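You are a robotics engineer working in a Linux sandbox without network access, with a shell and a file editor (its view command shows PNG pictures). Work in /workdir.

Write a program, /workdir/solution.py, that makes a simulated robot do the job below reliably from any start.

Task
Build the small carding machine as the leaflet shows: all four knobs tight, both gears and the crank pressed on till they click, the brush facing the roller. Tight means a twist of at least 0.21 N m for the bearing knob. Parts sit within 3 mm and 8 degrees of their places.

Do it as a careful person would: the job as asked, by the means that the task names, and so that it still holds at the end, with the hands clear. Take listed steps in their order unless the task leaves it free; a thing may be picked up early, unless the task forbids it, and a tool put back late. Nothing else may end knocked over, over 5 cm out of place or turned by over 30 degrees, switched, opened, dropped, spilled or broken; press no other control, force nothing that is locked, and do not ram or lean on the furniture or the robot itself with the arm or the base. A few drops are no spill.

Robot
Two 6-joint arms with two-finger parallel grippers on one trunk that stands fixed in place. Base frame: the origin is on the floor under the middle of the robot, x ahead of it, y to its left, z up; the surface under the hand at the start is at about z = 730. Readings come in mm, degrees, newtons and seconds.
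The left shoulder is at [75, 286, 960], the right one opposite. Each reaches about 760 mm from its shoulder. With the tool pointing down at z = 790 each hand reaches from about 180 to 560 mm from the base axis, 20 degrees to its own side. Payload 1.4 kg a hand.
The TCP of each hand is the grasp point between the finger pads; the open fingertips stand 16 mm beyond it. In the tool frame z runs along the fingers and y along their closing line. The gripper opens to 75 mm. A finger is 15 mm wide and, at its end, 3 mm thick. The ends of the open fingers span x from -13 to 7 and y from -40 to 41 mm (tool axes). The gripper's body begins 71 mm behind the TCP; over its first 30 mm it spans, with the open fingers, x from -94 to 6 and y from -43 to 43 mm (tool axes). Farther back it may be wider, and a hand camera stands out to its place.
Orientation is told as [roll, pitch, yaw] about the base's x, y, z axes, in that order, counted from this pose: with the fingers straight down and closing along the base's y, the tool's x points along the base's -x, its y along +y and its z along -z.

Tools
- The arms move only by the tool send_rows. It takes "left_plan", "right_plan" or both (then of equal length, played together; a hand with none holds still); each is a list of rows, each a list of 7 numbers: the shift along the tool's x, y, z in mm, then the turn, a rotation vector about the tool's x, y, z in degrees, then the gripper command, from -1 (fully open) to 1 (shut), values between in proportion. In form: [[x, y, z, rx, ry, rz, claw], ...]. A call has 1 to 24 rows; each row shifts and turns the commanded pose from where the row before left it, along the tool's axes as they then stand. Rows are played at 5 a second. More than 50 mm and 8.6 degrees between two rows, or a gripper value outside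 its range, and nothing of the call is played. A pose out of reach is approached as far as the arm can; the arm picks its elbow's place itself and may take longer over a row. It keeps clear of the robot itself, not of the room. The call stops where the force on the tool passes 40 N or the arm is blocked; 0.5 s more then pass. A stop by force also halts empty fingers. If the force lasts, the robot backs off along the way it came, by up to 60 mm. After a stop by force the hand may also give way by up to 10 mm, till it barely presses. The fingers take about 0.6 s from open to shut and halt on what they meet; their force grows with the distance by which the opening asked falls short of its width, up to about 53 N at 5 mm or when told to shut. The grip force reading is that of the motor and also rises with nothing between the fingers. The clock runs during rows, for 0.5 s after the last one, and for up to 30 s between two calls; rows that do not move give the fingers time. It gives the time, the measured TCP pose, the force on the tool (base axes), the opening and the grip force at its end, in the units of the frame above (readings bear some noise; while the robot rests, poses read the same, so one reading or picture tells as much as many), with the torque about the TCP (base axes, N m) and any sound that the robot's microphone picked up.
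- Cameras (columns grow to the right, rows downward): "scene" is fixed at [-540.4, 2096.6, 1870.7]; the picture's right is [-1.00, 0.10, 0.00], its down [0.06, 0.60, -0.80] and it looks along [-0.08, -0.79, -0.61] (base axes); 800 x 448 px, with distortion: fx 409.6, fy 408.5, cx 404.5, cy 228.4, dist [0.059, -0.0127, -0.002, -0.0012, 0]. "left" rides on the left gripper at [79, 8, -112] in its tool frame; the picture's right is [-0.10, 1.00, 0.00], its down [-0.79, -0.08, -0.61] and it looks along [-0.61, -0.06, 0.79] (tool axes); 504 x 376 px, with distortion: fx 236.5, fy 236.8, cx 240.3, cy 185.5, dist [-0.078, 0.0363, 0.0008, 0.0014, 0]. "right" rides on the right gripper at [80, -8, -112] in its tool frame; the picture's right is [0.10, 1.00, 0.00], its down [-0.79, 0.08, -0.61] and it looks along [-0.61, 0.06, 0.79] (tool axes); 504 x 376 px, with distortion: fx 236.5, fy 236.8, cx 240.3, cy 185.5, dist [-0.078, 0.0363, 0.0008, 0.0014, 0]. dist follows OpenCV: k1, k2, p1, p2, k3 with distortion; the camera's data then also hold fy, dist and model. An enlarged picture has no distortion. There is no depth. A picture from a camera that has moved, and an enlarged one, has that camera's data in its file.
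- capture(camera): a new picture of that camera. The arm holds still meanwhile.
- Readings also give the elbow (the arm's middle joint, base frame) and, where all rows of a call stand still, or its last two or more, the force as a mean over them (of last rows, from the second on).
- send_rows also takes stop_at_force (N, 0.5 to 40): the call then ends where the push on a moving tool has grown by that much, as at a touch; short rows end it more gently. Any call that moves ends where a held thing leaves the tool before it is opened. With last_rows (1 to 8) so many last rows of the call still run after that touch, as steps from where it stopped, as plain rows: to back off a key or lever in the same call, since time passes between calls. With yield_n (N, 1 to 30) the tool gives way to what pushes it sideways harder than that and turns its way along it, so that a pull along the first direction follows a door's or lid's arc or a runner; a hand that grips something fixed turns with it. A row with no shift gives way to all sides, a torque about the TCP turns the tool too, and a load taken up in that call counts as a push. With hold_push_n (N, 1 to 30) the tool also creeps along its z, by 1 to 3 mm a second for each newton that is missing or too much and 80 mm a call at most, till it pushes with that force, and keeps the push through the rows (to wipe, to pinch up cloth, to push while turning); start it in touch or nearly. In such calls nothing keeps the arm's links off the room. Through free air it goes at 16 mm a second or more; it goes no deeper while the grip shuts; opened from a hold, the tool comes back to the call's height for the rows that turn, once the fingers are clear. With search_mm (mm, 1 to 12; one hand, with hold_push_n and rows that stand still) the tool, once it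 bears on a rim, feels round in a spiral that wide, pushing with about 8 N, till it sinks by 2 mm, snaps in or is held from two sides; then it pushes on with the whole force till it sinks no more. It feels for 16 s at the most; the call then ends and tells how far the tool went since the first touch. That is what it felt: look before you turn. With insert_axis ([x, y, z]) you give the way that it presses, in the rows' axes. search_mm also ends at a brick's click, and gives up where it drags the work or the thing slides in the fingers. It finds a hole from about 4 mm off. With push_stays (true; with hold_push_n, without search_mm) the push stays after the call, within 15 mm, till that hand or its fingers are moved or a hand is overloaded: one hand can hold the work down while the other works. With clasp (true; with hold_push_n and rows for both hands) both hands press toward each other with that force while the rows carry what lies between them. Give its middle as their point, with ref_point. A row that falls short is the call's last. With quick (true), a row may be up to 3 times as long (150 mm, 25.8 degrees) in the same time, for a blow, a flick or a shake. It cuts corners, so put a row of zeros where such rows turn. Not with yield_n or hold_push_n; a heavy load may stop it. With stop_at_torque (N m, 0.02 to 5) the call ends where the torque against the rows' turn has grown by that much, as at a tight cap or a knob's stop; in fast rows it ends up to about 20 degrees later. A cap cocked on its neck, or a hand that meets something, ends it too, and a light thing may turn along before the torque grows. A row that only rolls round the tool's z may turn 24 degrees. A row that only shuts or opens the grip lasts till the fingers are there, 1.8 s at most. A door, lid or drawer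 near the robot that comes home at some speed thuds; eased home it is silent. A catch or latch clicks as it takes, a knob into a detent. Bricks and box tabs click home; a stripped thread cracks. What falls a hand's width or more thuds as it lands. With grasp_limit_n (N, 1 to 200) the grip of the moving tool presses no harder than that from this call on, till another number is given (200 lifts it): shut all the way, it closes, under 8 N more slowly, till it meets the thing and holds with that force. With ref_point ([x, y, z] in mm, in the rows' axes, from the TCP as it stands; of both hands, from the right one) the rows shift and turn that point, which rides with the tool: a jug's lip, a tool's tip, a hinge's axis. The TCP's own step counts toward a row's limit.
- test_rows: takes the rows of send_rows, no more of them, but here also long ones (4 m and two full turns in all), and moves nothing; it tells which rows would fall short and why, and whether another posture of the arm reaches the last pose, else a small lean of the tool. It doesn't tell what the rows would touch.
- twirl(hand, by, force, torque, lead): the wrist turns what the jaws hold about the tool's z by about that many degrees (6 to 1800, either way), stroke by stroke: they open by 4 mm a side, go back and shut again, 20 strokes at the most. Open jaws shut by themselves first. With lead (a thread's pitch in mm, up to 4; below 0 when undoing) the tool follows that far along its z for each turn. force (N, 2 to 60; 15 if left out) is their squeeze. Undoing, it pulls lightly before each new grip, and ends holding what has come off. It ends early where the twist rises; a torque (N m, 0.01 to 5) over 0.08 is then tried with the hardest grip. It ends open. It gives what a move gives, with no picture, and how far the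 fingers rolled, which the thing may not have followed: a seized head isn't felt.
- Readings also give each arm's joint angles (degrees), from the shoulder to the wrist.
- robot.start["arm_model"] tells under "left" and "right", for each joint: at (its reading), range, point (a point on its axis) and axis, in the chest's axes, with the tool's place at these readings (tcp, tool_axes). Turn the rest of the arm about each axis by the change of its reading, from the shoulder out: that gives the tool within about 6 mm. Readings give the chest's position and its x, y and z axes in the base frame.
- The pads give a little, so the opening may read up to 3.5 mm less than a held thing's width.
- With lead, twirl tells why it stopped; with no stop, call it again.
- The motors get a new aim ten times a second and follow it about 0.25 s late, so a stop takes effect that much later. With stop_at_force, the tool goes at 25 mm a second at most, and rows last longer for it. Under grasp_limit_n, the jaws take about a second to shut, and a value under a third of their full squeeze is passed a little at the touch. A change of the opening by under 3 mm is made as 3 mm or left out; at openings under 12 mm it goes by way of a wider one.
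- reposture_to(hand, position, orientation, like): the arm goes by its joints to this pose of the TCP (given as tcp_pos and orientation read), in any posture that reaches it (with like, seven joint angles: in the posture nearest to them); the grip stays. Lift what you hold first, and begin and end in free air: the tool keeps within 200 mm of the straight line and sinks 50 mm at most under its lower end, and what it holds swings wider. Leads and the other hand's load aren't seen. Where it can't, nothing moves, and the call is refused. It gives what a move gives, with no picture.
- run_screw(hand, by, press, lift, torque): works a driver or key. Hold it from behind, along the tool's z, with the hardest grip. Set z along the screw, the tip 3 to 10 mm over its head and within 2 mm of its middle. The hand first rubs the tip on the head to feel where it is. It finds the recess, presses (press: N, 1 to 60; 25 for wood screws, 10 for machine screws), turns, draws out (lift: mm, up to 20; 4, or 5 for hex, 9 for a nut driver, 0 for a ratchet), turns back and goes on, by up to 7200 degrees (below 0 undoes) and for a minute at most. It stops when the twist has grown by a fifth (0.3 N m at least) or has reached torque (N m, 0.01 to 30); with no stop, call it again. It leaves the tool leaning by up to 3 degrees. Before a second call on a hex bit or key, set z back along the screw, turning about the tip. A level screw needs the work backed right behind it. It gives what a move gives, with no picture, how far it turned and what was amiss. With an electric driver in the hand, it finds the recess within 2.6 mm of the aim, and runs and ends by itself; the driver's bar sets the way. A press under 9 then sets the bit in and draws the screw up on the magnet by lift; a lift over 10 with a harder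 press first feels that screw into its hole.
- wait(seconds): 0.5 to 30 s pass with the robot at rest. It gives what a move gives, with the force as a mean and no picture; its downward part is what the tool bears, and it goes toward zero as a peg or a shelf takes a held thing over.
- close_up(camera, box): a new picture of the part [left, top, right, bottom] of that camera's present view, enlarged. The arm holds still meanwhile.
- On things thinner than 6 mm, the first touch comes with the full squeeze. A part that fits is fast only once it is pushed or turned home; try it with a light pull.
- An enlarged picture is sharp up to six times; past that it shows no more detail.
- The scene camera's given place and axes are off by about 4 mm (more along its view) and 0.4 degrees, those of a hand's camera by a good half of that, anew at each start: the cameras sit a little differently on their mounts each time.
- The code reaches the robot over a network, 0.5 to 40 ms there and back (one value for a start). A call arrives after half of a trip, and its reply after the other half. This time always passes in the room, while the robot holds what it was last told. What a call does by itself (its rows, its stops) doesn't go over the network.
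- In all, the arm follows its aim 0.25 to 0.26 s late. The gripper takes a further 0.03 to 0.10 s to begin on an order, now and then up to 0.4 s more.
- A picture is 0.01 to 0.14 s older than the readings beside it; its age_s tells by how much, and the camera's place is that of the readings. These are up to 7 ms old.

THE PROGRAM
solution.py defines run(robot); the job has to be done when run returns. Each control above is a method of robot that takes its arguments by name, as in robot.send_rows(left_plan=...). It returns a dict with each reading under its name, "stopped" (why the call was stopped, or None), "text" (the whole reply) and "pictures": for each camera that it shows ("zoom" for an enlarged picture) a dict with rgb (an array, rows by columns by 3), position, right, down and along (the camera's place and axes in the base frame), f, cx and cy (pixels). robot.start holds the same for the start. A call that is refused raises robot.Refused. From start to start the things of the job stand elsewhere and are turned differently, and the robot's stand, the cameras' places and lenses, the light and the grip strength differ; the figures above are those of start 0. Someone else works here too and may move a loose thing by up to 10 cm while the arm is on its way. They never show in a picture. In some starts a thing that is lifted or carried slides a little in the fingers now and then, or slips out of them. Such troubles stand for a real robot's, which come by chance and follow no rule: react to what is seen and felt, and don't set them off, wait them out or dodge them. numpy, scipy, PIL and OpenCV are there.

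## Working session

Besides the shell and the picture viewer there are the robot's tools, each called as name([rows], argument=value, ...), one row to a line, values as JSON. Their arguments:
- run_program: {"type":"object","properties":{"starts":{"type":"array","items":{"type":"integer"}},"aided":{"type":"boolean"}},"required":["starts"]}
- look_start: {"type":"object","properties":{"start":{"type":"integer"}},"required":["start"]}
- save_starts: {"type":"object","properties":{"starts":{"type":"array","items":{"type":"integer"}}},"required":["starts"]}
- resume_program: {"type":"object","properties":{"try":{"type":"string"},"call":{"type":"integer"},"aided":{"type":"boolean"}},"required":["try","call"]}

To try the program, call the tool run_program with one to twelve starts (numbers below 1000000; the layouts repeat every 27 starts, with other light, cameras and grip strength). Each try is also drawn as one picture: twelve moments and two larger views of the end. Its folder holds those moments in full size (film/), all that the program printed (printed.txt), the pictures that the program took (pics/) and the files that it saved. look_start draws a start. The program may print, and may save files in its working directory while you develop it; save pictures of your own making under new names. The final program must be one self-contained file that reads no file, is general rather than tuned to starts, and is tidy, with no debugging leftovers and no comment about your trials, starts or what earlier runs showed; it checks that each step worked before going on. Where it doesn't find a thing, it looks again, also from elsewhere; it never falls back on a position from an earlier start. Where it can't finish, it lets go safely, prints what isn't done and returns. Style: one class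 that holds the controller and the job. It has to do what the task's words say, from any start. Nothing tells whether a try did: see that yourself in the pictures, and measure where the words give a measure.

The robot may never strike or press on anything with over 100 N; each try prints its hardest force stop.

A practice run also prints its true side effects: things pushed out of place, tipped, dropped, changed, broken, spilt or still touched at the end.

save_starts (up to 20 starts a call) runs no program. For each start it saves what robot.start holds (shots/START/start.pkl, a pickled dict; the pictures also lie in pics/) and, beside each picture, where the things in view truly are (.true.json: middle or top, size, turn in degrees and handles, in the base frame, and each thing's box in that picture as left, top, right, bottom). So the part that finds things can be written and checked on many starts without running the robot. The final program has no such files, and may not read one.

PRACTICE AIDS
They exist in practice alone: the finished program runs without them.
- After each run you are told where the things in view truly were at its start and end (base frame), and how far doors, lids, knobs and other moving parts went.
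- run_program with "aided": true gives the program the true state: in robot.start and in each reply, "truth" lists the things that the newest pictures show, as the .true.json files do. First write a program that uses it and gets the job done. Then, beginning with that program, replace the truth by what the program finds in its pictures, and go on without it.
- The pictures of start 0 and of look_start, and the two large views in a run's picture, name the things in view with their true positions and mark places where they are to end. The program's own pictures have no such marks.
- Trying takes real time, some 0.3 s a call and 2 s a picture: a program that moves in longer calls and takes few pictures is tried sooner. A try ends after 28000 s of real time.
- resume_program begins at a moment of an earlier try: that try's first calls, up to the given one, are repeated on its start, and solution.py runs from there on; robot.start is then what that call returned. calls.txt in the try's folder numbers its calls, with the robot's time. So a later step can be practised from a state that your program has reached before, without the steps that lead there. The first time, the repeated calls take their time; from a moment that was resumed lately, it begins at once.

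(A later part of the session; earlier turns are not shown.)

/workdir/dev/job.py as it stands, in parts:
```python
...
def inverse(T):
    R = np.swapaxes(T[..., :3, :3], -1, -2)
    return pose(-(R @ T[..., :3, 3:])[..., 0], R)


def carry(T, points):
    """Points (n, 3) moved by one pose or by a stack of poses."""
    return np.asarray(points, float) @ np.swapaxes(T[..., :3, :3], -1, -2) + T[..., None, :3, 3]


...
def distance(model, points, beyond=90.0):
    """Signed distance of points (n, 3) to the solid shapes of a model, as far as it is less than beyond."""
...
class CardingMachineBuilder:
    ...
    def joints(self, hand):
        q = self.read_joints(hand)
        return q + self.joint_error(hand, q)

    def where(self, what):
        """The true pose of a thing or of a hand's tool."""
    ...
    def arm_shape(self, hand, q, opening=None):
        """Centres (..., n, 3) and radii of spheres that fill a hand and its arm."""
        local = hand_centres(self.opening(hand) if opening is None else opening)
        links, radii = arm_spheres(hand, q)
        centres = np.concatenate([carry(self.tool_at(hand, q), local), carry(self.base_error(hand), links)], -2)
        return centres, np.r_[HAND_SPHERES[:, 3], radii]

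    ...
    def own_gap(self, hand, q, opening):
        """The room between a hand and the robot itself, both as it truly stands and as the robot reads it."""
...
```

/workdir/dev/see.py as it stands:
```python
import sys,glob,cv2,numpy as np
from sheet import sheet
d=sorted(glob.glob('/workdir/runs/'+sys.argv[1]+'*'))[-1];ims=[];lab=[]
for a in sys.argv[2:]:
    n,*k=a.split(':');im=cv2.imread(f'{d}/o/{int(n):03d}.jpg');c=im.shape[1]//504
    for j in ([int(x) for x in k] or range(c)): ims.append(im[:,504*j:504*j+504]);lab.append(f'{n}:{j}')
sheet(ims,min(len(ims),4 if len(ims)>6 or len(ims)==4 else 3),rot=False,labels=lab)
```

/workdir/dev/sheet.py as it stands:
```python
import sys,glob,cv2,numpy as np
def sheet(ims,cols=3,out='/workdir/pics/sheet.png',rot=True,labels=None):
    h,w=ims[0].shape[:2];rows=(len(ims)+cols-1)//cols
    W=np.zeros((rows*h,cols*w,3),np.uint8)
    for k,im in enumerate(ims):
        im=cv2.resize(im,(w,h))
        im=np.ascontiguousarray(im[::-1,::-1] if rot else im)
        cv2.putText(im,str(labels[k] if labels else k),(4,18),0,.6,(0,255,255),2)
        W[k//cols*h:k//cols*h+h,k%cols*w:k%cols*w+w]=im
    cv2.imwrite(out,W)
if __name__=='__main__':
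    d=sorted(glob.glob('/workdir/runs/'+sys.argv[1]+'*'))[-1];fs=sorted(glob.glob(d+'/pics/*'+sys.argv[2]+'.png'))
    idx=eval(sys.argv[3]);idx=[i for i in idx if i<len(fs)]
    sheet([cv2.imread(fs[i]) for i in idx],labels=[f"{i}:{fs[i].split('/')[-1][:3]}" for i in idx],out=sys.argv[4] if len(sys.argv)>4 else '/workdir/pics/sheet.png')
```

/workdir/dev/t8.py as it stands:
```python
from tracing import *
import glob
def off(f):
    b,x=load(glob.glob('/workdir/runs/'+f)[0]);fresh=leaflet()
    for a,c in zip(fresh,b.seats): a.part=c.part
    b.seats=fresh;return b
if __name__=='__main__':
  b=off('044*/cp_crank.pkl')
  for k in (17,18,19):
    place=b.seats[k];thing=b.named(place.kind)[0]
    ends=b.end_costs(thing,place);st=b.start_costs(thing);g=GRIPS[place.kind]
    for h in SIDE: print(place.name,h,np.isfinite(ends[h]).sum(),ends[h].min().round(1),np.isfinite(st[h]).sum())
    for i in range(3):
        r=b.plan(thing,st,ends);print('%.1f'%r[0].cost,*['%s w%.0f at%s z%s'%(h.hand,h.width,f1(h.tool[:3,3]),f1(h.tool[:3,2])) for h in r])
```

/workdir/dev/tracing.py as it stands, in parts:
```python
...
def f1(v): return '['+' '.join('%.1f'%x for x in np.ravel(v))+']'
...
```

```bash
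cd /workdir; sed -n 288,296p runs/051_start0/calls.txt | cut -c1-400; python3 dev/see.py 051_start0 68 69 70 71 72 73; cd dev;  export PYTHONPATH=/workdir/dev:$PYTHONPATH; cat > /tmp/a.py <<'EOF'
from t8 import *
b=off('051_start0/cp_t1.pkl')
print(b.reading['text'])
h='left';t=b.arms[h].load
print('tool',f1(b.where(h)[:3,3]),f1(b.where(h)[:3,2]),'roller',f1(b.where(t)[:3,3]),f1(b.where(t)[:3,0]))
c,r=b.arm_shape(h,b.joints(h))
cl=carry(b.where(t),t.model.cloud)
for o in b.things:
    if o is t: continue
    d=distance(o.model,carry(inverse(b.where(o)),c))-r;e=distance(o.model,carry(inverse(b.where(o)),cl))
    if min(d.min(),e.min())<40: print(o.kind,'arm %.1f'%d.min(),d.argmin(),len(HAND_SPHERES),'load %.1f'%e.min(),f1(cl[e.argmin()]))
print('own',b.own_gap(h,b.joints(h)[None],60))
EOF
python3 /tmp/a.py
```

```text
288 392.7 s send_rows
289 392.7 s close_up
290 395.2 s send_rows
291 398.6 s send_rows
292 400.6 s send_rows
293 404.1 s send_rows
294 406.8 s send_rows
295 409.9 s send_rows
296 409.9 s close_up
time_s: 398.6
left_tcp_pos: [613.3, 51.2, 886.1]
left_orientation: [21.2, -48.4, -68.3]
left_ft_force: [5.9, -0.8, -2.9]
left_moment: [0.1, -0.1, -0.08]
left_width: 53.9
left_finger_force: 53.4
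left_joint angles: [22.2, 44.8, 0.0, 76.9, 8.0, 75.4, -29.6]
left_elbow: [251.2, 222.0, 1147.2]
right_tcp_pos: [474.0, -153.7, 971.7]
right_orientation: [1.9, -37.3, 57.0]
right_ft_force: [-4.4, -0.7, -2.0]
right_moment: [-0.01, -0.04, 0.01]
right_width: 28.3
right_finger_force: 0.0
right_joint angles: [13.0, 19.2, 0.0, 87.5, 45.9, 63.5, -38.1]
right_elbow: [164.2, -276.1, 1208.9]
left joints allow a turn about the tool's z of: [90.0, -150.0]
chest position: [0.1, -0.1, 960.1]
chest axes: [[1.0, 0.0, -0.0001], [0.0, 1.0, 0.0], [0.0001, 0.0, 1.0]]
stops so far: 1
stopped in row 12 (left hand): the arm was blocked; the commanded pose is now the measured one
tool [612.6 77.5 875.3] [0.6 -0.5 -0.7] roller [629.8 66.5 836.1] [0.8 0.6 0.1]
bench arm 35.0 83 77 load 41.0 [614.6 57.8 781.6]
frame arm 29.1 25 77 load -0.4 [588.0 82.7 804.1]
small roller arm 35.0 83 77 load 90.0 [569.6 18.5 823.2]
large gear arm 35.0 83 77 load 90.0 [569.6 18.5 823.2]
small gear arm 35.0 83 77 load 90.0 [569.6 18.5 823.2]
crank arm 35.0 83 77 load 90.0 [569.6 18.5 823.2]
pick arm 35.0 83 77 load 77.0 [566.3 21.8 827.4]
washer arm 35.0 83 77 load 90.0 [569.6 18.5 823.2]
washer arm 35.0 83 77 load 90.0 [569.6 18.5 823.2]
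washer arm 35.0 83 77 load 90.0 [569.6 18.5 823.2]
washer arm 35.0 83 77 load 90.0 [569.6 18.5 823.2]
chute arm 35.0 83 77 load 21.1 [582.4 87.3 817.3]
brush arm 35.0 83 77 load 90.0 [569.6 18.5 823.2]
block arm 32.7 5 77 load -4.3 [582.4 87.3 817.3]
block arm 35.0 83 77 load 35.1 [566.3 21.8 827.4]
cap arm 35.0 83 77 load 90.0 [569.6 18.5 823.2]
cap arm 35.0 83 77 load 90.0 [569.6 18.5 823.2]
knob arm 35.0 83 77 load 90.0 [569.6 18.5 823.2]
knob arm 35.0 83 77 load 90.0 [569.6 18.5 823.2]
knob arm 35.0 83 77 load 90.0 [569.6 18.5 823.2]
knob arm 35.0 83 77 load 90.0 [569.6 18.5 823.2]
own [46.]
```

View /workdir/pics/sheet.png

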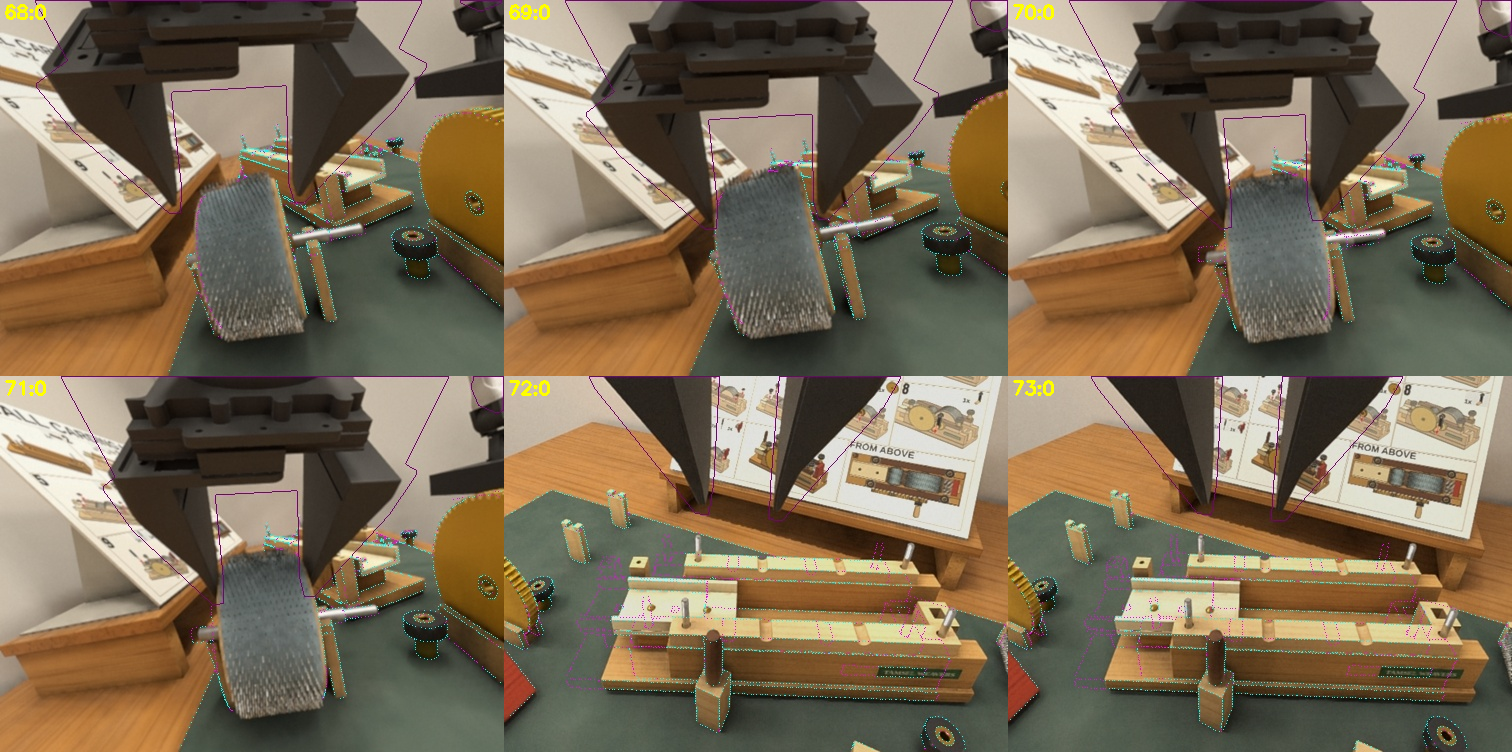

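```bash
cd /workdir; f() { sed -n "$2p" runs/051_start$1/log.txt | grep -v "CHECKP\|real" | sed -E 's/ cam (\[[^]]*\] ?)+//; s/  +\|/ |/g' | cut -c1-${3:-150}; }; f 12 140,182; echo; f 12 258,276; echo; f 12 560,600
```

```text
 160   223   look#38 l| frame 0.74/8 | large roller 0.75/74 [0.5 -0.2 -0.3 0.0 0.5 0.0]
 160   223  plan large roller 1.1 left at[0.2 -16.3 26.5] z[0.0 0.2 -1.0]
 160   223  > engage large roller large roller
 166   232   look#39 lr| frame 0.90/329 | large roller 0.82/119 [2.0 0.2 -3.1 -0.1 3.4 -0.0]
 173   240   settle left 7 miss [1.8 -9.5 18.4 1.7 -11.0 20.8]
 179   240   look#40 rrlllr| frame 0.81/643 | large roller 0.70/474 [1.3 0.4 -2.1 -0.1 2.4 0.0]
 187   248   settle left 8 miss [1.8 -7.6 28.5 1.7 -9.0 29.9]
 189   254   stir 1.5 [1.4 -7.2 30.8 -3.1 -0.9 -1.0] -> [1.5 -7.7 31.5 -2.8 -0.9 -1.1]
 191   260   stir 3 [1.6 -8.0 30.8 -2.9 -0.9 -1.0] -> [1.1 -8.3 31.1 -3.0 -1.1 -1.1]
 194   261   look#41 lr| frame 0.87/328 | large roller 0.74/118 [0.7 -0.1 -0.7 0.0 1.0 0.3]
 194   261   offset short [36.0 38.1] entry 6 aside [7.2 8.6]
 202   269   settle left 7 miss [1.3 -7.8 20.7 1.1 -9.3 23.0]
 208   269   look#42 rrlllr| frame 0.78/662 | large roller 0.75/448 [-0.2 -0.1 -0.0 0.0 -0.1 -0.0]
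 216   277   settle left 8 miss [3.0 -8.9 28.9 2.9 -10.4 30.5]
 218   283   stir 1.5 [2.1 -7.9 31.2 -3.4 -1.3 -1.1] -> [2.0 -8.4 31.5 -3.4 -1.2 -1.1]
 220   289   stir 3 [2.2 -8.2 31.0 -3.5 -1.2 -1.0] -> [1.9 -8.3 31.3 -3.4 -1.4 -1.3]
 223   290   look#43 lr| frame 0.85/326 | large roller 0.75/114 [0.2 0.0 0.2 0.0 -0.0 0.1]
 223   290   offset short [35.8 38.1] entry 6 aside [8.1 9.5]
 231   297   settle left 7 miss [1.0 -8.9 20.7 0.8 -10.5 23.1]
 237   297   look#44 rrlllr| frame 0.83/671 | large roller 0.76/450 [-0.1 -0.0 -0.2 0.1 0.1 -0.1]
 245   306   settle left 8 miss [3.3 -9.8 29.1 3.2 -11.5 31.0]
 247   312   stir 1.5 [2.9 -8.2 31.5 -4.1 -0.9 -1.2] -> [2.2 -8.8 31.8 -3.8 -1.4 -1.2]
 249   318   stir 3 [2.2 -8.8 31.2 -3.8 -1.4 -1.2] -> [2.3 -9.4 31.6 -3.6 -1.3 -1.3]
 252   319   look#45 lr| frame 0.88/330 | large roller 0.76/115 [0.2 -0.0 0.2 0.1 -0.0 0.1]
 252   319   offset short [36.1 38.2] entry 6 aside [9.0 10.7]
 260   326   settle left 7 miss [0.7 -9.4 20.6 0.6 -11.3 22.7]
 266   326   look#46 rrlllr| frame 0.83/665 | large roller 0.77/449 [-0.1 -0.0 -0.2 0.0 0.1 -0.1]
 274   335   settle left 8 miss [2.8 -11.2 29.1 2.7 -13.1 31.1]
 276   341   stir 1.5 [2.6 -9.9 31.7 -3.7 -1.3 -1.4] -> [2.5 -10.0 31.9 -3.7 -1.3 -1.4]
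 278   347   stir 3 [2.5 -10.2 31.6 -3.7 -1.4 -1.3] -> [2.6 -10.8 32.2 -3.6 -1.2 -1.4]
 281   348   look#47 lr| frame 0.86/325 | large roller 0.77/115 [0.1 -0.0 0.0 0.1 0.0 0.0]
 281   348   offset short [36.3 38.1] entry 6 aside [10.1 11.8]
 289   356   settle left 7 miss [0.6 -9.9 20.6 0.4 -11.7 22.8]
 295   356   look#48 rrlllr| frame 0.83/673 | large roller 0.75/461 [-0.1 0.0 -0.1 -0.0 0.0 -0.0]
 303   364   settle left 8 miss [3.1 -11.8 29.5 2.9 -13.8 31.7]
 305   370   stir 1.5 [3.3 -10.5 32.4 -4.1 -1.2 -1.3] -> [3.1 -10.5 32.8 -3.9 -1.5 -1.4]
 307   376   stir 3 [3.0 -10.4 32.0 -4.1 -1.4 -1.3] -> [3.1 -10.4 32.3 -3.8 -1.4 -1.3]
 310   377   look#49 lr| frame 0.88/328 | large roller 0.78/113 [0.1 -0.0 0.2 -0.0 -0.1 0.0]
 310   377   offset short [36.3 38.2] entry 6 aside [10.6 12.2]
 311   379   TROUBLE the large roller does not go in
 311   379  > recover
 314   388   > find_frame

 439   535   look#69 r| frame 0.00/0 | cap 0.84/120 [0.6 -0.2 0.2 -0.6 0.8 0.1]
 443   539   settle right 4 miss [0.8 -0.1 0.3]
 444   539   look#70 r| frame 0.00/0 | cap 0.85/132 [0.4 0.1 0.2 -0.4 -0.1 -0.0]
 445   540   settle right 1 miss [-0.0 0.5 -0.1]
 446   541   fingers right 0 -> 17.2
 448   542   look#71 r| frame 0.00/0 | cap 0.98/93 [0.3 0.6 0.1 0.1 -0.1 -0.6]
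 448   542  plan cap 23.1 right at[-0.8 -17.7 9.0] z[0.0 -0.6 -0.8] left at[-0.0 -87.5 13.0] z[0.0 0.5 -0.9]
 448   542  > hand_over cap
 451   552   > grasp cap
 452   553    fingers left 28 -> 27.9
 455   557    settle left 1 miss [0.0 -1.5 -0.9]
 457   557    look#72 lr| frame 0.86/98 | cap 0.92/176 [0.1 -0.1 0.0 0.7 -0.1 -0.5]
 458   560    settle left 1 miss [-0.1 -0.9 -0.4]
 460   560    look#73 lr| frame 0.87/67 | cap 0.78/176 [0.4 0.0 -0.4 0.3 -0.1 -0.3]
 461   561    settle left 1 miss [0.2 -0.8 -1.5]
 462   563    fingers left 0 -> 17.2
 463   564    TROUBLE stopped in row 1 (right hand): the arm was blocked
 463   564  > recover

 844  1077   offset short [5.8] entry 13 aside [0.3]
 845  1079  > release knob frame
 846  1080   fingers left 38 -> 38.4
 847  1082  > review knob far right knob
 849  1082   look#144 lr| frame 0.75/213 | knob 0.88/79 [0.0 0.0 0.0 0.0 0.0 0.0]
 849  1082  offset short [5.9] entry 13 aside [0.3]
 849  1082  > screw knob far right knob
 849  1082   stroke right 120 [0.0 0.8 -0.6]
 852  1088   fingers right 42 -> 42.4
 855  1093   mistrust right
 855  1093   look#145 r| frame 0.51/159 | knob 0.76/86 [0.2 -0.1 -0.1 0.1 0.4 0.0]
 855  1093   height 5.77
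 856  1095   settle right 1 miss [-1.8 1.0 0.6]
 860  1102   settle right 2 miss [-1.5 -0.4 1.2]
 864  1108   settle right 2 miss [-1.6 -0.9 -3.1]
 873  1120   settle right 7 miss [2.9 16.1 31.0]
 876  1125   mistrust right
 876  1125   look#146 r| frame 0.50/144 | knob 0.73/92 [0.3 -0.2 0.7 0.3 -0.2 -0.0]
 876  1125   height 5.18
 879  1130   settle right 3 miss [-0.7 -0.0 0.4]
 885  1138   settle right 4 miss [-1.7 -0.8 -1.3]
 889  1144   settle right 2 miss [-2.1 -1.2 -1.2]
 894  1152   settle right 3 miss [-0.9 -1.2 -4.3]
 897  1157   mistrust right
 897  1157   look#147 r| frame 0.58/197 | knob 0.86/66 [0.1 0.0 -0.3 0.1 0.4 0.0]
 897  1157   height 3.56
 902  1163   settle right 5 miss [-1.3 0.5 0.9]
 906  1170   settle right 2 miss [-2.1 -0.2 -2.4]
 912  1178   settle right 4 miss [-1.2 -1.0 -2.1]
 921  1188   settle right 7 miss [-1.1 1.7 4.3]
 924  1193   mistrust right
 924  1193   look#148 r| frame 0.12/163 | knob 0.42/64 [0.0 0.0 0.0 0.0 0.0 0.0]
 924  1193   TROUBLE the far right knob is not seen on its stud
 924  1193  > recover
 926  1199   > find_frame
 928  1202    look#149 l| frame 0.93/246 | knob 0.87/32 [0.1 0.1 0.6 -0.2 0.1 -0.0]
 930  1205    look#150 r| frame 0.92/346 | knob 0.94/49 [0.1 -0.0 -0.3 0.1 0.1 -0.0]
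 930  1205    frame at [0.4 -0.7 0.1 -0.0 -0.3 -0.1]
```

```bash
cd /workdir; f() { sed -n "$2p" runs/051_start$1/log.txt | grep -v "CHECKP\|real" | sed -E 's/ cam (\[[^]]*\] ?)+//; s/  +\|/ |/g' | cut -c1-${3:-150}; }; f 12 700,795 | grep -v "settle right [01] "; 
```

```text
1091  1486  > inspect knob
1094  1489   look#171 l| frame 0.83/182 | knob 0.84/80 [-0.0 0.0 0.0 0.0 0.0 0.7]
1096  1492   look#172 l| frame 0.94/186 | knob 0.76/84 [0.0 -0.0 -0.0 -0.1 -0.0 -0.2]
1096  1492   find knob True 0.81 [530.0 -98.4 755.9] up [0.0 0.0 1.0]
1096  1492  offset short [-99.3] entry 13 aside [86.0]
1096  1492  plan knob 4.0 right at[-1.9 -1.9 34.5] z[0.2 0.2 -0.9]
1096  1492  > grasp knob
1097  1496   fingers right 38 -> 38.2
1102  1506   settle right 2 miss [-1.7 -0.7 -0.4]
1103  1506   look#173 r| frame 0.90/193 | knob 0.61/58 [-0.3 0.1 0.0 -0.1 0.2 0.0]
1105  1508   settle right 2 miss [-0.6 0.0 -0.1]
1106  1508   look#174 r| frame 0.86/155 | knob 0.50/64 [0.1 -0.0 -0.1 0.3 -0.1 -0.0]
1108  1510   fingers right 0 -> 26.3
1110  1512   look#175 r| frame 0.90/181 | knob 0.86/68 [-0.0 1.0 -0.3 -0.4 -0.3 0.2]
1110  1512  plan knob 0.8 right at[-0.8 -1.7 35.0] z[0.2 0.2 -0.9]
1110  1512  > engage knob near right knob
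1116  1520   look#176 lr| frame 0.85/479 | knob 0.93/92 [-0.5 -0.3 0.6 0.4 -0.5 -0.2]
1118  1523   settle right 2 miss [-0.3 1.2 -0.6]
1120  1523   look#177 lr| frame 0.85/472 | knob 0.93/91 [0.3 -0.1 -0.2 0.3 0.5 -0.1]
1128  1530   settle right 8 miss [-0.4 1.0 -3.0]
1131  1531   look#178 lr| frame 0.84/473 | knob 0.90/77 [0.3 -0.2 0.0 0.3 0.9 -0.1]
1131  1531   offset short [5.8] entry 13 aside [1.0]
1132  1533  > release knob frame
1133  1534   fingers right 38 -> 38.2
1134  1536  > review knob near right knob
1136  1536   look#179 lr| frame 0.79/506 | knob 0.90/77 [0.0 0.0 0.0 0.0 0.0 0.0]
1136  1536  offset short [6.0] entry 13 aside [0.8]
1136  1536  > screw knob near right knob
1136  1536   stroke right 135 [-0.1 0.3 -0.9]
1138  1541   fingers right 42 -> 42.1
1142  1546   look#180 r| frame 0.73/131 | knob 0.94/70 [0.4 0.0 -0.2 -0.5 0.5 -0.0]
1142  1546   height 5.75
1149  1553   settle right 7 miss [-6.1 0.3 13.9]
1151  1558   TROUBLE stopped in row 8 (right hand): the force on the tool passed its limit at 40 N (the readings are from after the stop)
1151  1558  > recover
1153  1563   > find_frame
1155  1565    look#181 l| frame 0.94/221 | knob 0.90/41 [0.2 -0.2 0.7 0.4 0.3 0.0]
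1157  1569    look#182 r| frame 0.88/331 | knob 0.91/61 [0.0 -0.1 0.1 -0.1 0.0 0.0]
1157  1569    frame at [0.8 -0.5 0.1 -0.1 -0.4 0.1]
1157  1569  offset short [6.1] entry 13 aside [0.4]
1157  1569  > screw knob near right knob
1157  1569   stroke right 135 [-0.1 0.3 -0.9]
1159  1578   fingers right 42 -> 41.6
1162  1583   look#183 r| frame 0.76/129 | knob 0.89/71 [0.4 0.0 -0.5 -0.3 1.1 0.0]
1162  1583   height 5.66
1166  1588   settle right 4 miss [0.8 -0.1 0.2]
1170  1594   settle right 2 miss [1.5 1.7 1.2]
1175  1602   settle right 3 miss [-0.2 -1.1 -0.4]
1179  1609   settle right 2 miss [1.0 -1.2 -1.4]
1182  1614   mistrust right
1182  1614   look#184 r| frame 0.54/150 | knob 0.08/71 [0.0 -0.0 0.0 -0.0 0.0 0.0]
1182  1614   TROUBLE the near right knob is not seen on its stud
1182  1614  > recover
1184  1621   > find_frame
1186  1623    look#185 l| frame 0.93/221 | knob 0.18/41 [0.0 -0.0 0.1 0.0 0.0 0.0]
1188  1627    look#186 r| frame 0.86/329 | knob 0.43/58 [0.2 -0.4 -0.8 0.6 0.2 -0.0]
1188  1627    frame at [0.8 -0.4 0.1 -0.1 -0.4 0.1]
1188  1627  > inspect knob
1190  1637   look#187 r| frame 0.73/251 | knob 0.13/101 [-0.0 0.0 0.0 0.0 0.0 -0.0]
1192  1640   look#188 r| frame 0.78/346 | knob 0.31/97 [0.0 -0.0 -0.0 0.1 0.1 0.0]
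1192  1640   find knob True 0.72 [636.0 -173.8 818.2] up [0.0 -0.0 -1.0]
1192  1640  offset short [-4.5] entry 13 aside [44.3]
1192  1640  plan knob 13.0 right at[5.1 -0.0 20.9] z[-0.6 0.0 0.8] left at[-0.0 -4.0 33.9] z[0.0 0.5 -0.9]
1192  1640  > grasp knob
1193  1646   fingers right 38 -> 37.7
1197  1651   look#189 r| frame 0.77/147 | knob 0.64/97 [-0.2 -0.3 0.6 1.6 0.8 -0.4]
1200  1655   settle right 3 miss [-0.3 0.5 0.5]
1201  1655   look#190 r| frame 0.71/91 | knob 0.67/68 [-0.2 0.0 0.7 -0.2 0.0 -0.0]
1203  1657   fingers right 0 -> 29.4
1205  1658   look#191 r| frame 0.75/80 | knob 0.58/51 [0.6 -1.7 -0.0 -1.4 -0.9 -1.2]
1205  1658  plan knob 13.1 right at[5.5 -0.9 22.5] z[-0.7 0.0 0.8] left at[1.3 5.0 33.1] z[-0.2 -0.6 -0.8]
1205  1658  > hand_over knob
1209  1672   > grasp knob
1210  1673    fingers left 38 -> 38.4
1214  1680    settle left 2 miss [-0.6 -0.1 -1.7]
1216  1680    look#192 lr| frame 0.91/171 | knob 0.30/46 [0.1 -0.0 0.1 -0.0 -0.0 -0.0]
1216  1680    mistrust right
1216  1680    look#193 lr| frame 0.92/172 | knob 0.56/32 [0.4 1.9 -0.1 2.1 2.7 1.7]
1223  1688    settle left 7 miss [2.7 0.4 -2.4]
1225  1688    look#194 lr| frame 0.92/214 | knob 0.66/24 [-0.0 0.1 -0.1 -0.0 -1.0 -0.0]
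1232  1694    settle left 7 miss [3.2 2.2 -1.7]
1233  1696    fingers left 0 -> 0.0
1234  1696    fingers left 38 -> 37.2
1235  1698    TROUBLE the grip on the knob missed
1235  1698  > recover
1238  1708   > find_frame
```

```bash
cd /workdir; python3 dev/see.py 051_start12 39 41 145 146 148 180 184 183
```

```text
(no output)
```

View /workdir/pics/sheet.png

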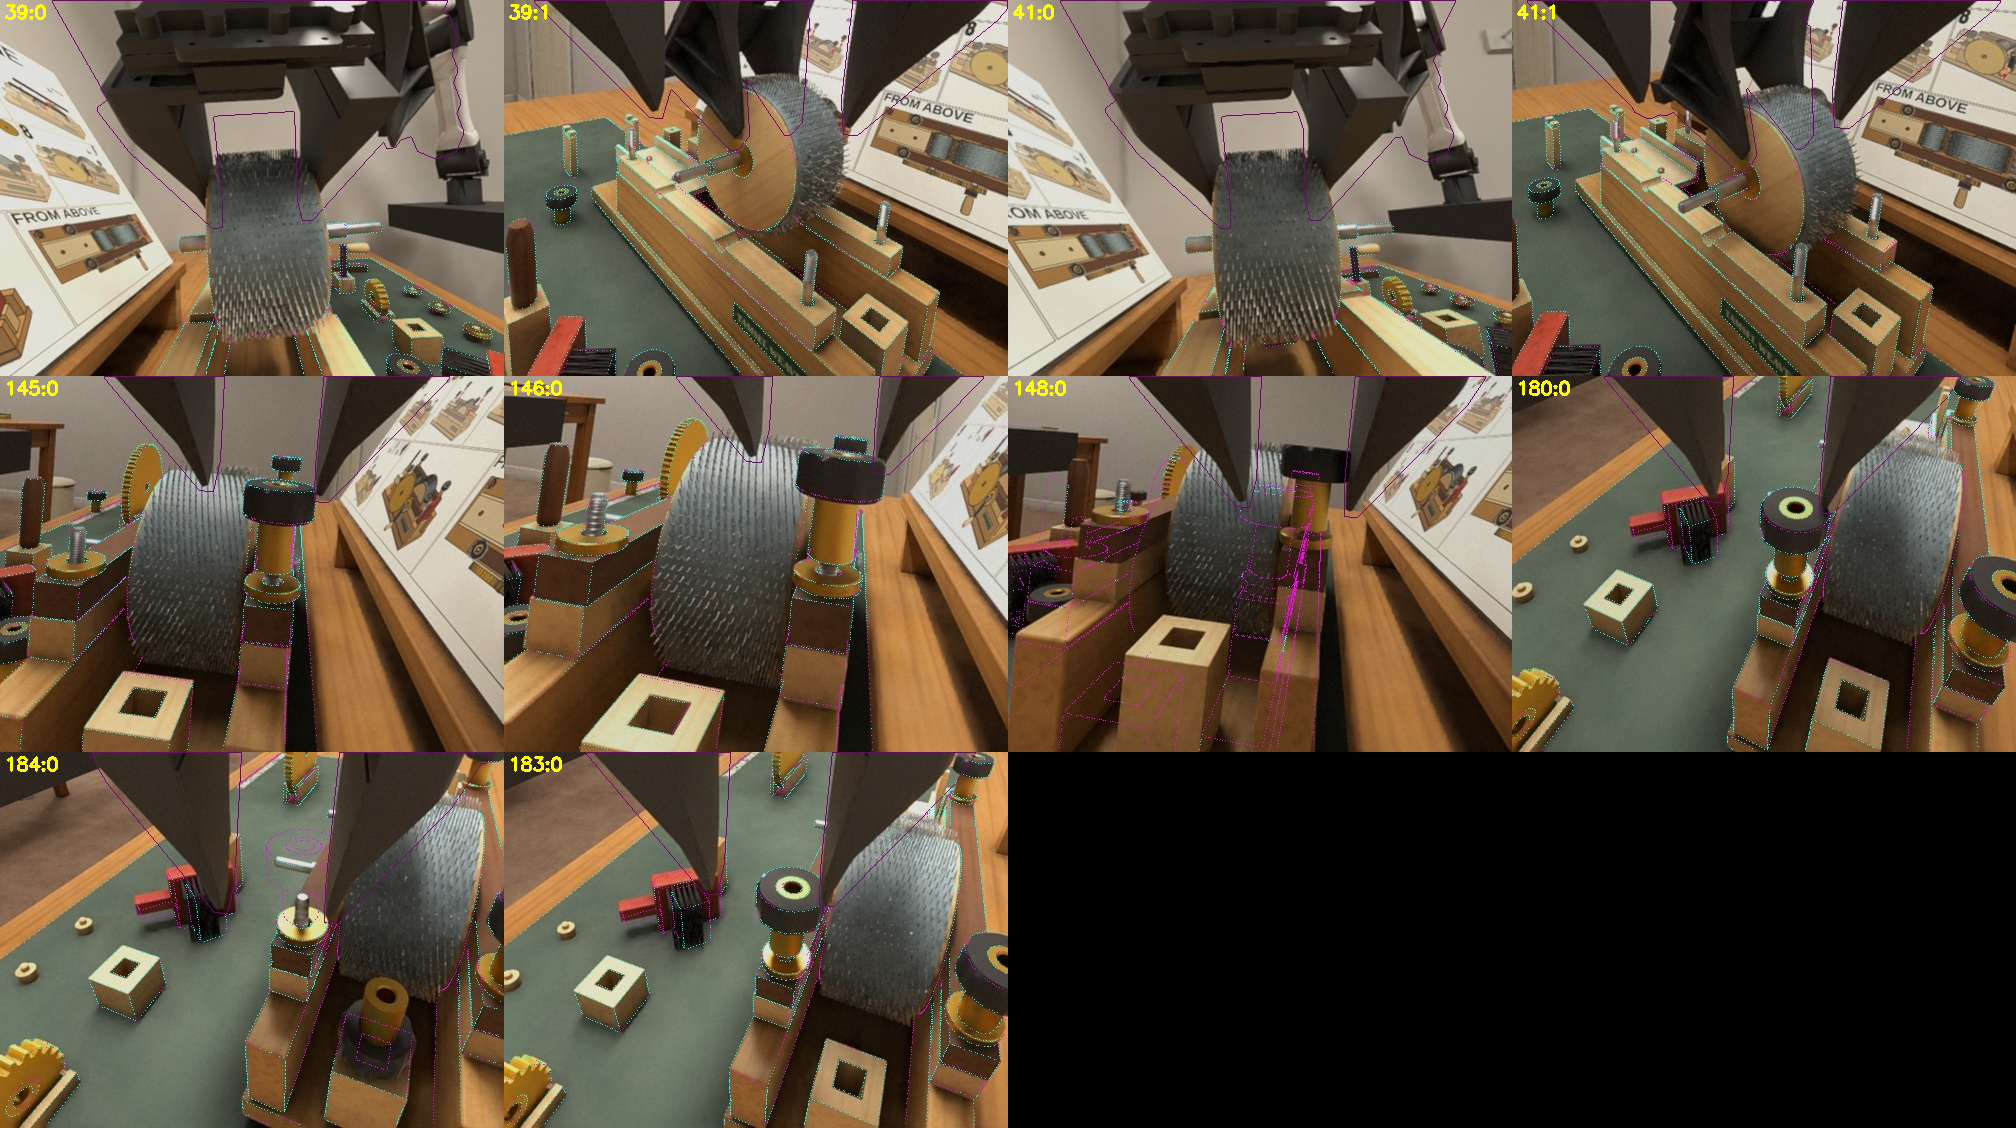

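```bash
cd /workdir; f() { sed -n "$2p" runs/051_start$1/log.txt | grep -v "CHECKP\|real" | sed -E 's/ cam (\[[^]]*\] ?)+//; s/  +\|/ |/g' | cut -c1-${3:-160}; }; f 12 995,1018 ; echo; f 12 1140,1190; echo; f 16 158,165; f 0 1070,1088
```

```text
1585  2231   stir 1.5 [1.3 -0.7 -0.7 -0.4 1.3 -0.0] -> [7.5 1.4 -0.2 0.6 -1.4 -0.2]
1588  2232   look#250 lr| frame 0.59/293 | small gear 0.69/63 [-0.0 0.0 -0.3 -0.3 0.0 0.1]
1588  2232   offset short [13.8] entry 24 aside [1.2]
1590  2239  stir 1.2 [-1.8 -1.6 -0.3 -0.3 0.4 -0.3] -> [6.6 0.7 0.6 0.3 -1.3 -0.3]
1590  2239  > release small gear frame
1591  2240   fingers right 20 -> 20.4
1592  2241  > review small gear small gear
1594  2241   look#251 lr| frame 0.57/350 | small gear 0.69/63 [0.0 0.0 0.0 0.0 0.0 0.0]
1594  2241  offset short [6.7] entry 24 aside [0.6]
1594  2241  > press small gear small gear
1597  2248   fingers left 12 -> 11.8
1600  2252   look#252 l| frame 0.77/128 | small gear 1.00/17 [-0.1 0.0 0.0 0.0 -0.2 -0.1]
1601  2253   fingers right 12 -> 12.5
1604  2260   look#253 r| frame 0.78/182 | small gear 0.66/30 [-0.0 0.1 0.0 -0.0 -0.0 0.0]
1607  2262   settle left 3 miss [0.1 0.4 1.1]
1610  2265   settle right 3 miss [-2.7 0.4 -0.7]
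1611  2267   bear left 25.0 z [0.1 -0.5 -0.9] effort [0.0 9.5 5.8 8.3 6.0 -0.8] F [-3.3 0.0 22.8] [-2.9 6.0 -10.7 2.1 0.7 -0.0]
1613  2269   STOP right  F [-3.3 0.1 24.6] [-10.2 -1.2 2.9] ['right hand out of reach, approached as far as the arm can: row 3 (row 3: the arm would meet the ot
1613  2269   bear right 27.0 z [1.0 0.1 -0.2] effort [-7.1 -1.5 -3.5 -8.8 9.7 -0.6] F [-10.2 -1.2 2.9] [2.7 -5.1 3.7 0.3 -1.1 -1.1]
1615  2273   bear left 25.0 z [0.1 -0.5 -0.9] effort [0.0 9.5 5.8 8.2 5.8 -0.9] F [-2.9 0.9 23.0] [-1.8 3.7 -10.4 1.7 0.5 -0.1]
1617  2277   STOP right  F [-2.0 1.1 24.4] [-10.1 -1.2 2.9] ['right hand out of reach, approached as far as the arm can: row 3 (row 3: the arm would meet the ot
1617  2277   bear right 33.0 z [1.0 0.1 -0.2] effort [-8.7 -1.9 -4.2 -10.9 11.4 -0.8] F [-10.1 -1.2 2.9] [2.9 -5.8 3.5 -0.2 -0.9 -1.2]
1620  2281   TROUBLE the small gear does not click

1829  2569   settle left 1 miss [1.1 1.5 1.7]
1830  2569   look#282 l| frame 0.82/107 | brush 0.76/123 [0.2 0.1 0.3 1.8 -0.8 0.1]
1832  2572   settle left 2 miss [-0.0 0.5 0.6]
1833  2572   look#283 l| frame 0.81/91 | brush 0.80/106 [-0.0 -0.0 -0.5 0.1 0.2 -0.1]
1835  2573   settle left 2 miss [0.3 0.6 0.3]
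1836  2574   fingers left 0 -> 11.1
1838  2576   look#284 l| frame 0.84/112 | brush 0.84/89 [0.6 0.3 -0.0 0.3 0.0 -0.4]
1838  2576  plan brush 12.9 left at[9.5 -0.4 -14.4] z[-1.0 0.0 0.0] right at[7.6 0.0 49.7] z[0.6 0.0 -0.8]
1838  2576  > hand_over brush
1842  2589   > grasp brush
1843  2590    fingers right 26 -> 26.0
1847  2597    settle right 2 miss [-0.9 -2.1 0.3]
1849  2597    look#285 lr| frame 0.72/69 | brush 0.95/102 [0.0 0.2 0.2 -0.4 -0.8 0.2]
1851  2600    settle right 2 miss [0.7 -0.6 -1.2]
1853  2600    look#286 lr| frame 0.74/72 | brush 0.91/103 [-0.0 0.1 -0.1 -0.3 -0.0 0.1]
1854  2602    TROUBLE stopped in row 1 (right hand): the arm was blocked
1854  2602  > recover
1857  2612   > find_frame
1859  2615    look#287 r| frame 0.84/292 | brush 0.00/0 [-0.0 -0.0 0.0 0.0 -0.0 0.0]
1861  2618    look#288 r| frame 0.81/197 | brush 0.00/0 [-0.0 -0.0 -0.0 0.0 -0.0 0.0]
1861  2618    frame at [0.7 -0.8 0.2 -0.1 -0.4 0.1]
1861  2618  offset short [231.8] entry 26 aside [427.9]
1862  2618  look#289 l| frame 0.70/91 | brush 0.91/89 [-0.1 0.1 -0.0 -0.1 -0.5 0.1]
1862  2618  plan brush 13.0 left at[9.3 -0.5 -14.5] z[-1.0 -0.0 0.0] right at[7.6 0.0 49.7] z[0.6 0.0 -0.8]
1862  2618  > hand_over brush
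1864  2635   > grasp brush
1865  2636    fingers right 26 -> 26.0
1868  2642    settle right 1 miss [0.0 -0.6 -0.4]
1870  2642    look#290 lr| frame 0.83/86 | brush 0.87/107 [-0.2 0.0 0.6 0.0 0.4 0.2]
1871  2644    settle right 1 miss [-0.5 0.1 0.2]
1873  2644    look#291 lr| frame 0.83/81 | brush 0.80/108 [0.4 0.0 -0.3 -0.2 0.5 0.1]
1874  2646    settle right 1 miss [0.5 -0.8 -0.2]
1875  2646    fingers right 0 -> 15.1
1876  2647    fingers left 21 -> 21.0
1879  2649    look#292 lr| frame 0.75/96 | brush 0.79/113 [-1.7 1.3 0.9 -0.3 -2.7 -0.1]
1879  2649  plan brush 1.9 right at[7.4 -1.2 50.5] z[0.6 -0.0 -0.8]
1879  2649  > engage brush brush
1886  2664   look#293 lr| frame 0.56/161 | brush 0.60/133 [2.0 -0.6 -3.3 -0.2 2.3 -0.6]
1888  2667   settle right 2 miss [-0.7 -0.8 -1.4]
1892  2667   look#294 rllr| frame 0.62/421 | brush 0.51/374 [-0.1 -0.5 -0.7 0.6 0.5 -0.5]
1892  2667   mistrust right
1892  2667   look#295 rllr| frame 0.61/429 | brush 0.51/375 [0.1 -0.0 0.2 0.1 -0.1 0.1]
1892  2667   mistrust right
1892  2667   look#296 rllr| frame 0.61/428 | brush 0.52/373 [-0.1 0.1 -0.2 -0.1 -0.1 -0.3]
1892  2667   mistrust right
1892  2667   TROUBLE the brush is not seen in the fingers
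1892  2667  > recover

 190   235  offset short [-46.9 -47.2] entry 6 aside [283.9 283.6]
 190   235  plan small roller 3.7 right at[0.0 0.0 24.0] z[0.0 -0.0 -1.0]
 190   235  > grasp small roller
 191   237   fingers right 70 -> 70.0
 195   242   settle right 1 miss [1.8 1.1 1.8]
 196   242   look#43 r| frame 0.69/84 | small roller 0.53/76 [-0.1 0.1 0.1 -0.0 -0.3 0.2]
 196   242   TROUBLE the small roller is not where it was
1487  2086   settle left 3 miss [0.0 0.0 -0.3]
1491  2086   look#278 rllr| frame 0.63/409 | large gear 0.66/253 [0.1 0.2 0.0 -0.3 -0.0 -0.2]
1495  2092   settle left 4 miss [0.4 -0.4 0.1]
1498  2093   look#279 lr| frame 0.54/198 | large gear 0.60/125 [0.0 -0.1 0.6 0.0 -0.6 -0.2]
1498  2093   offset short [8.1] entry 10.5 aside [0.9]
1501  2097   settle left 2 miss [0.3 0.7 0.8]
1505  2097   look#280 rllr| frame 0.61/419 | large gear 0.65/257 [-0.1 0.1 -0.5 -0.0 0.5 -0.1]
1513  2106   settle left 8 miss [-0.6 0.4 -1.0]
1515  2112   stir 1.5 [1.5 -1.0 5.2 -0.2 0.8 -0.4] -> [-0.3 1.1 0.4 0.1 0.2 -0.1]
1517  2118   stir 3 [2.2 1.5 1.9 0.4 1.2 -0.1] -> [1.5 1.1 1.3 0.2 -0.3 0.2]
1520  2119   look#281 lr| frame 0.59/193 | large gear 0.60/119 [-0.0 -0.1 0.3 0.2 -0.3 -0.2]
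1520  2119   offset short [6.0] entry 10.5 aside [1.0]
1522  2125  stir 1.2 [-3.4 -0.0 0.2 0.2 0.8 0.3] -> [-0.8 1.0 1.0 0.4 0.2 0.3]
1522  2125  > release large gear frame
1523  2126   fingers left 20 -> 19.6
1524  2127  > review large gear large gear
1526  2127   look#282 lr| frame 0.50/176 | large gear 0.60/119 [0.0 0.0 0.0 0.0 0.0 0.0]
1526  2127   TROUBLE the large gear is not seen in its place
```

```bash
cd /workdir; f() { sed -n "$2p" runs/051_start$1/log.txt | grep -v "CHECKP\|real" | sed -E 's/ cam (\[[^]]*\] ?)+//; s/  +\|/ |/g' | cut -c1-${3:-160}; }; f 3 96,125 | grep -v "fingers\|settle"; grep -n "guises block" runs/051_start3/log.txt | cut -c1-130;  f 3 678,693; echo;  f 3 870,892; echo; f 3 996,1005
```

```text
 109   147  > inspect block
 112   153   look#27 l| frame 0.00/0 | block 0.59/201 [-0.1 -1.1 0.4 -0.4 0.3 0.7]
 114   156   look#28 l| frame 0.00/0 | block 0.56/208 [0.1 0.4 0.3 -1.5 0.3 -0.2]
 114   156   guises block *80.7(43.7) 34.2(17.2) 33.5(-0.1) 25.0(12.6)
 114   156   find block True 0.96 [522.1 436.0 740.6] up [0.0 -0.0 1.0]
 114   156  offset short [-75.4 -74.7] entry 47 aside [589.5 414.9]
 114   156  plan block 2.5 left at[0.0 -5.1 14.1] z[0.0 0.3 -0.9]
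 114   156  > grasp block
 119   164   look#29 l| frame 1.00/6 | block 0.03/122 [0.0 0.0 0.0 0.0 0.0 0.0]
 119   164   TROUBLE the block is not where it was
 119   164  > recover
 122   171   > find_frame
 124   174    look#30 l| frame 0.92/349 | block 0.00/0 [0.0 0.0 0.0 0.0 0.0 0.0]
 126   177    look#31 r| frame 0.90/457 | block 0.00/0 [0.0 0.0 0.0 0.0 0.0 0.0]
 126   177    frame at [-0.2 -0.1 0.1 -0.0 -0.1 0.0]
 126   177  > inspect block
 128   184   look#32 l| frame 0.00/0 | block 0.02/188 [0.0 0.0 0.0 0.0 0.0 0.0]
 130   187   look#33 l| frame 0.00/0 | block 0.01/211 [0.0 0.0 0.0 0.0 0.0 0.0]
 130   187   guises block *24.5(-0.2) 7.7(0.2) 22.1(0.2) 7.1(0.0)
 130   187   find block True 0.85 [560.9 510.0 736.2] up [-0.0 0.0 -1.0]
 130   187  offset short [-59.0 -57.2] entry 47 aside [664.8 470.4]
 130   187  plan block 12.7 left at[0.0 23.0 -11.3] z[0.0 0.2 1.0] right at[-0.0 -32.4 8.8] z[0.0 0.6 -0.8]
 130   187  > grasp block
13:  20    26  guises block 37.1(11.5) *47.6(28.1) 30.7(7.8) 17.4(0.0)
15:  20    26  guises block 35.1(0.0) 21.2(4.3) *49.3(15.0) 25.0(8.3)
66:  68   104   guises block *98.7(55.9) 36.2(18.8) 37.1(-0.5) 56.3(32.0)
91: 109   147   guises block *37.8(15.3) 15.6(4.9) 18.3(-1.8) 13.7(4.8)
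99: 114   156   guises block *80.7(43.7) 34.2(17.2) 33.5(-0.1) 25.0(12.6)
119: 130   187   guises block *24.5(-0.2) 7.7(0.2) 22.1(0.2) 7.1(0.0)
158: 193   266   guises block 24.3(-1.5) 5.6(-0.1) *33.1(6.7) 5.0(0.0)
170: 204   287   guises block *34.0(8.3) 0.7(-5.3) 2.5(-18.3) -2.0(-5.2)
207: 260   352   guises block *42.0(16.6) 14.8(4.9) 21.8(-1.1) 14.1(7.1)
 898  1267  > grasp knob
 899  1271   fingers right 38 -> 38.1
 902  1279   settle right 0 miss [3.0 -0.3 3.6]
 903  1279   look#169 r| frame 0.76/128 | knob 0.67/70 [-0.6 -0.8 -0.1 -0.7 -0.0 0.1]
 908  1284   settle right 5 miss [-0.3 -0.5 1.2]
 909  1284   look#170 r| frame 0.85/76 | knob 0.43/79 [-0.1 0.2 -0.1 0.1 0.1 -0.1]
 916  1290   settle right 7 miss [-0.9 0.8 0.4]
 917  1290   fingers right 0 -> 26.9
 919  1292   look#171 r| frame 0.85/86 | knob 0.35/68 [0.0 0.0 0.0 0.0 0.0 0.0]
 919  1292   mistrust right
 919  1292   look#172 r| frame 0.86/83 | knob 0.52/69 [-10.0 -0.5 5.7 0.5 -1.5 -0.5]
 919  1292   mistrust right
 919  1292   look#173 r| frame 0.89/82 | knob 0.52/69 [-0.3 0.0 0.8 0.1 0.7 -0.0]
 919  1292   mistrust right
 919  1292   TROUBLE the knob is not seen in the fingers

1192  1684  > hand_over crank
1195  1694   > grasp crank
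1196  1695    fingers right 26 -> 25.8
1199  1701    settle right 1 miss [0.1 -3.1 2.5]
1201  1701    look#217 lr| frame 0.52/13 | crank 0.87/58 [0.1 0.1 -1.0 -0.2 -2.0 -0.2]
1203  1704    settle right 2 miss [0.5 -0.1 0.5]
1205  1704    look#218 lr| frame 0.51/13 | crank 0.86/43 [0.0 0.1 0.4 0.1 -1.3 -0.1]
1206  1705    settle right 1 miss [-0.1 0.2 -1.5]
1207  1706    fingers right 0 -> 15.0
1208  1707    fingers left 33 -> 32.6
1211  1708    look#219 lr| frame 0.98/6 | crank 0.89/18 [0.7 -0.6 -0.3 -0.3 -0.6 0.4]
1211  1708  plan crank 0.9 right at[-36.2 -0.1 48.3] z[0.6 0.0 0.8]
1211  1708  > engage crank crank
1216  1718   look#220 lr| frame 0.80/222 | crank 0.69/71 [0.5 0.1 -0.7 0.2 -2.7 0.1]
1218  1721   settle right 2 miss [0.3 -0.1 -0.1]
1221  1721   look#221 llr| frame 0.77/322 | crank 0.51/158 [0.2 0.1 -0.6 0.2 -0.5 -0.0]
1221  1721   mistrust right
1221  1721   look#222 llr| frame 0.79/319 | crank 0.51/160 [0.0 0.0 0.2 0.1 0.1 -0.0]
1221  1721   mistrust right
1221  1721   look#223 llr| frame 0.79/316 | crank 0.50/158 [0.1 0.5 -0.2 0.8 -0.3 -0.1]
1221  1721   mistrust right
1221  1721   TROUBLE the crank is not seen in the fingers

1387  1956   mistrust left
1387  1956   look#252 l| frame 0.84/29 | brush 0.02/156 [0.0 0.0 0.0 -0.0 0.0 0.0]
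1387  1956   find brush True 0.68 [619.6 174.3 756.6] up [0.0 -0.8 0.6]
1387  1956  plan brush 13.7 left at[0.0 -7.9 36.6] z[0.0 1.0 0.2] right at[-3.4 0.0 51.4] z[0.3 0.0 -0.9]
1387  1956  > grasp brush
1388  1961   fingers left 58 -> 58.1
1392  1970   settle left 1 miss [-1.4 -1.3 2.1]
1393  1970   look#253 l| frame 0.71/86 | brush 0.51/136 [0.4 0.1 0.4 1.8 1.2 -1.1]
1393  1970   TROUBLE the brush is not where it was
```

```bash
cd /workdir; cat > dev/see2.py <<'EOF'
import sys,glob,cv2,numpy as np
from sheet import sheet
ims=[];lab=[]
for a in sys.argv[1:]:
    if '_' in a: d=sorted(glob.glob('/workdir/runs/'+a))[-1];tag=a.split('start')[1];continue
    n,*k=a.split(':');im=cv2.imread(f'{d}/o/{int(n):03d}.jpg');c=im.shape[1]//504
    for j in ([int(x) for x in k] or range(c)): ims.append(im[:,504*j:504*j+504]);lab.append(f's{tag} {n}:{j}')
sheet(ims,min(len(ims),4 if len(ims)>6 or len(ims)==4 else 3),rot=False,labels=lab)
EOF
python3 dev/see2.py 051_start3 171 221 253 051_start16 43 051_start12 294 051_start0 282; grep -n "def overlay" -A22 dev/dbg.py
```

```text
7:def overlay(b,view,things=None,z=1,text=''):
8-    im=cv2.resize(np.clip(view.rgb,0,255).astype(np.uint8)[...,::-1],None,fx=z,fy=z)
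9-    cs,_=cv2.findContours(cv2.resize(view.covered,None,fx=z,fy=z),cv2.RETR_LIST,cv2.CHAIN_APPROX_NONE);cv2.drawContours(im,cs,-1,(120,0,120),1)
10-    for t in things or [t for t in b.things if not t.lost]:
11-        l=b.outline(view,t,3/z)
12-        if l is None: continue
13-        lk,pl=b.edge_profiles(view,l,.5);hit=(lk*(np.abs(pl)<1.5)).max(1)
14-        for u,h in zip(l.pixel,hit):
15-            im[int((u[1]+.5)*z),int((u[0]+.5)*z)]=(255,255,0) if h>.25 else (255,0,255)
16-    im=np.ascontiguousarray(im[::-1,::-1]);cv2.putText(im,text,(4,im.shape[0]-6),0,.45,(0,255,255),1)
17-    return im
18-def save(b,f,**extra):
19-    r=b.robot;b.robot=None;ms=[t.model for t in b.things]
20-    for t in b.things: t.model=None
21-    d={k:v for k,v in b.__dict__.items() if not callable(v) and k!='trials'};d['reading']={k:v for k,v in b.reading.items() if k!='pictures'}
22-    pickle.dump((d,extra),open(f,'wb'));b.robot=r
23-    for t,m in zip(b.things,ms): t.model=m
24-def load(f,robot=None,cls=None):
25-    d,extra=pickle.load(open(f,'rb'));b=object.__new__(cls or CardingMachineBuilder);b.__dict__.update(d);b.robot=robot
26-    for t in b.things: t.model=MODELS[t.kind]
27-    return b,types.SimpleNamespace(**extra)
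```

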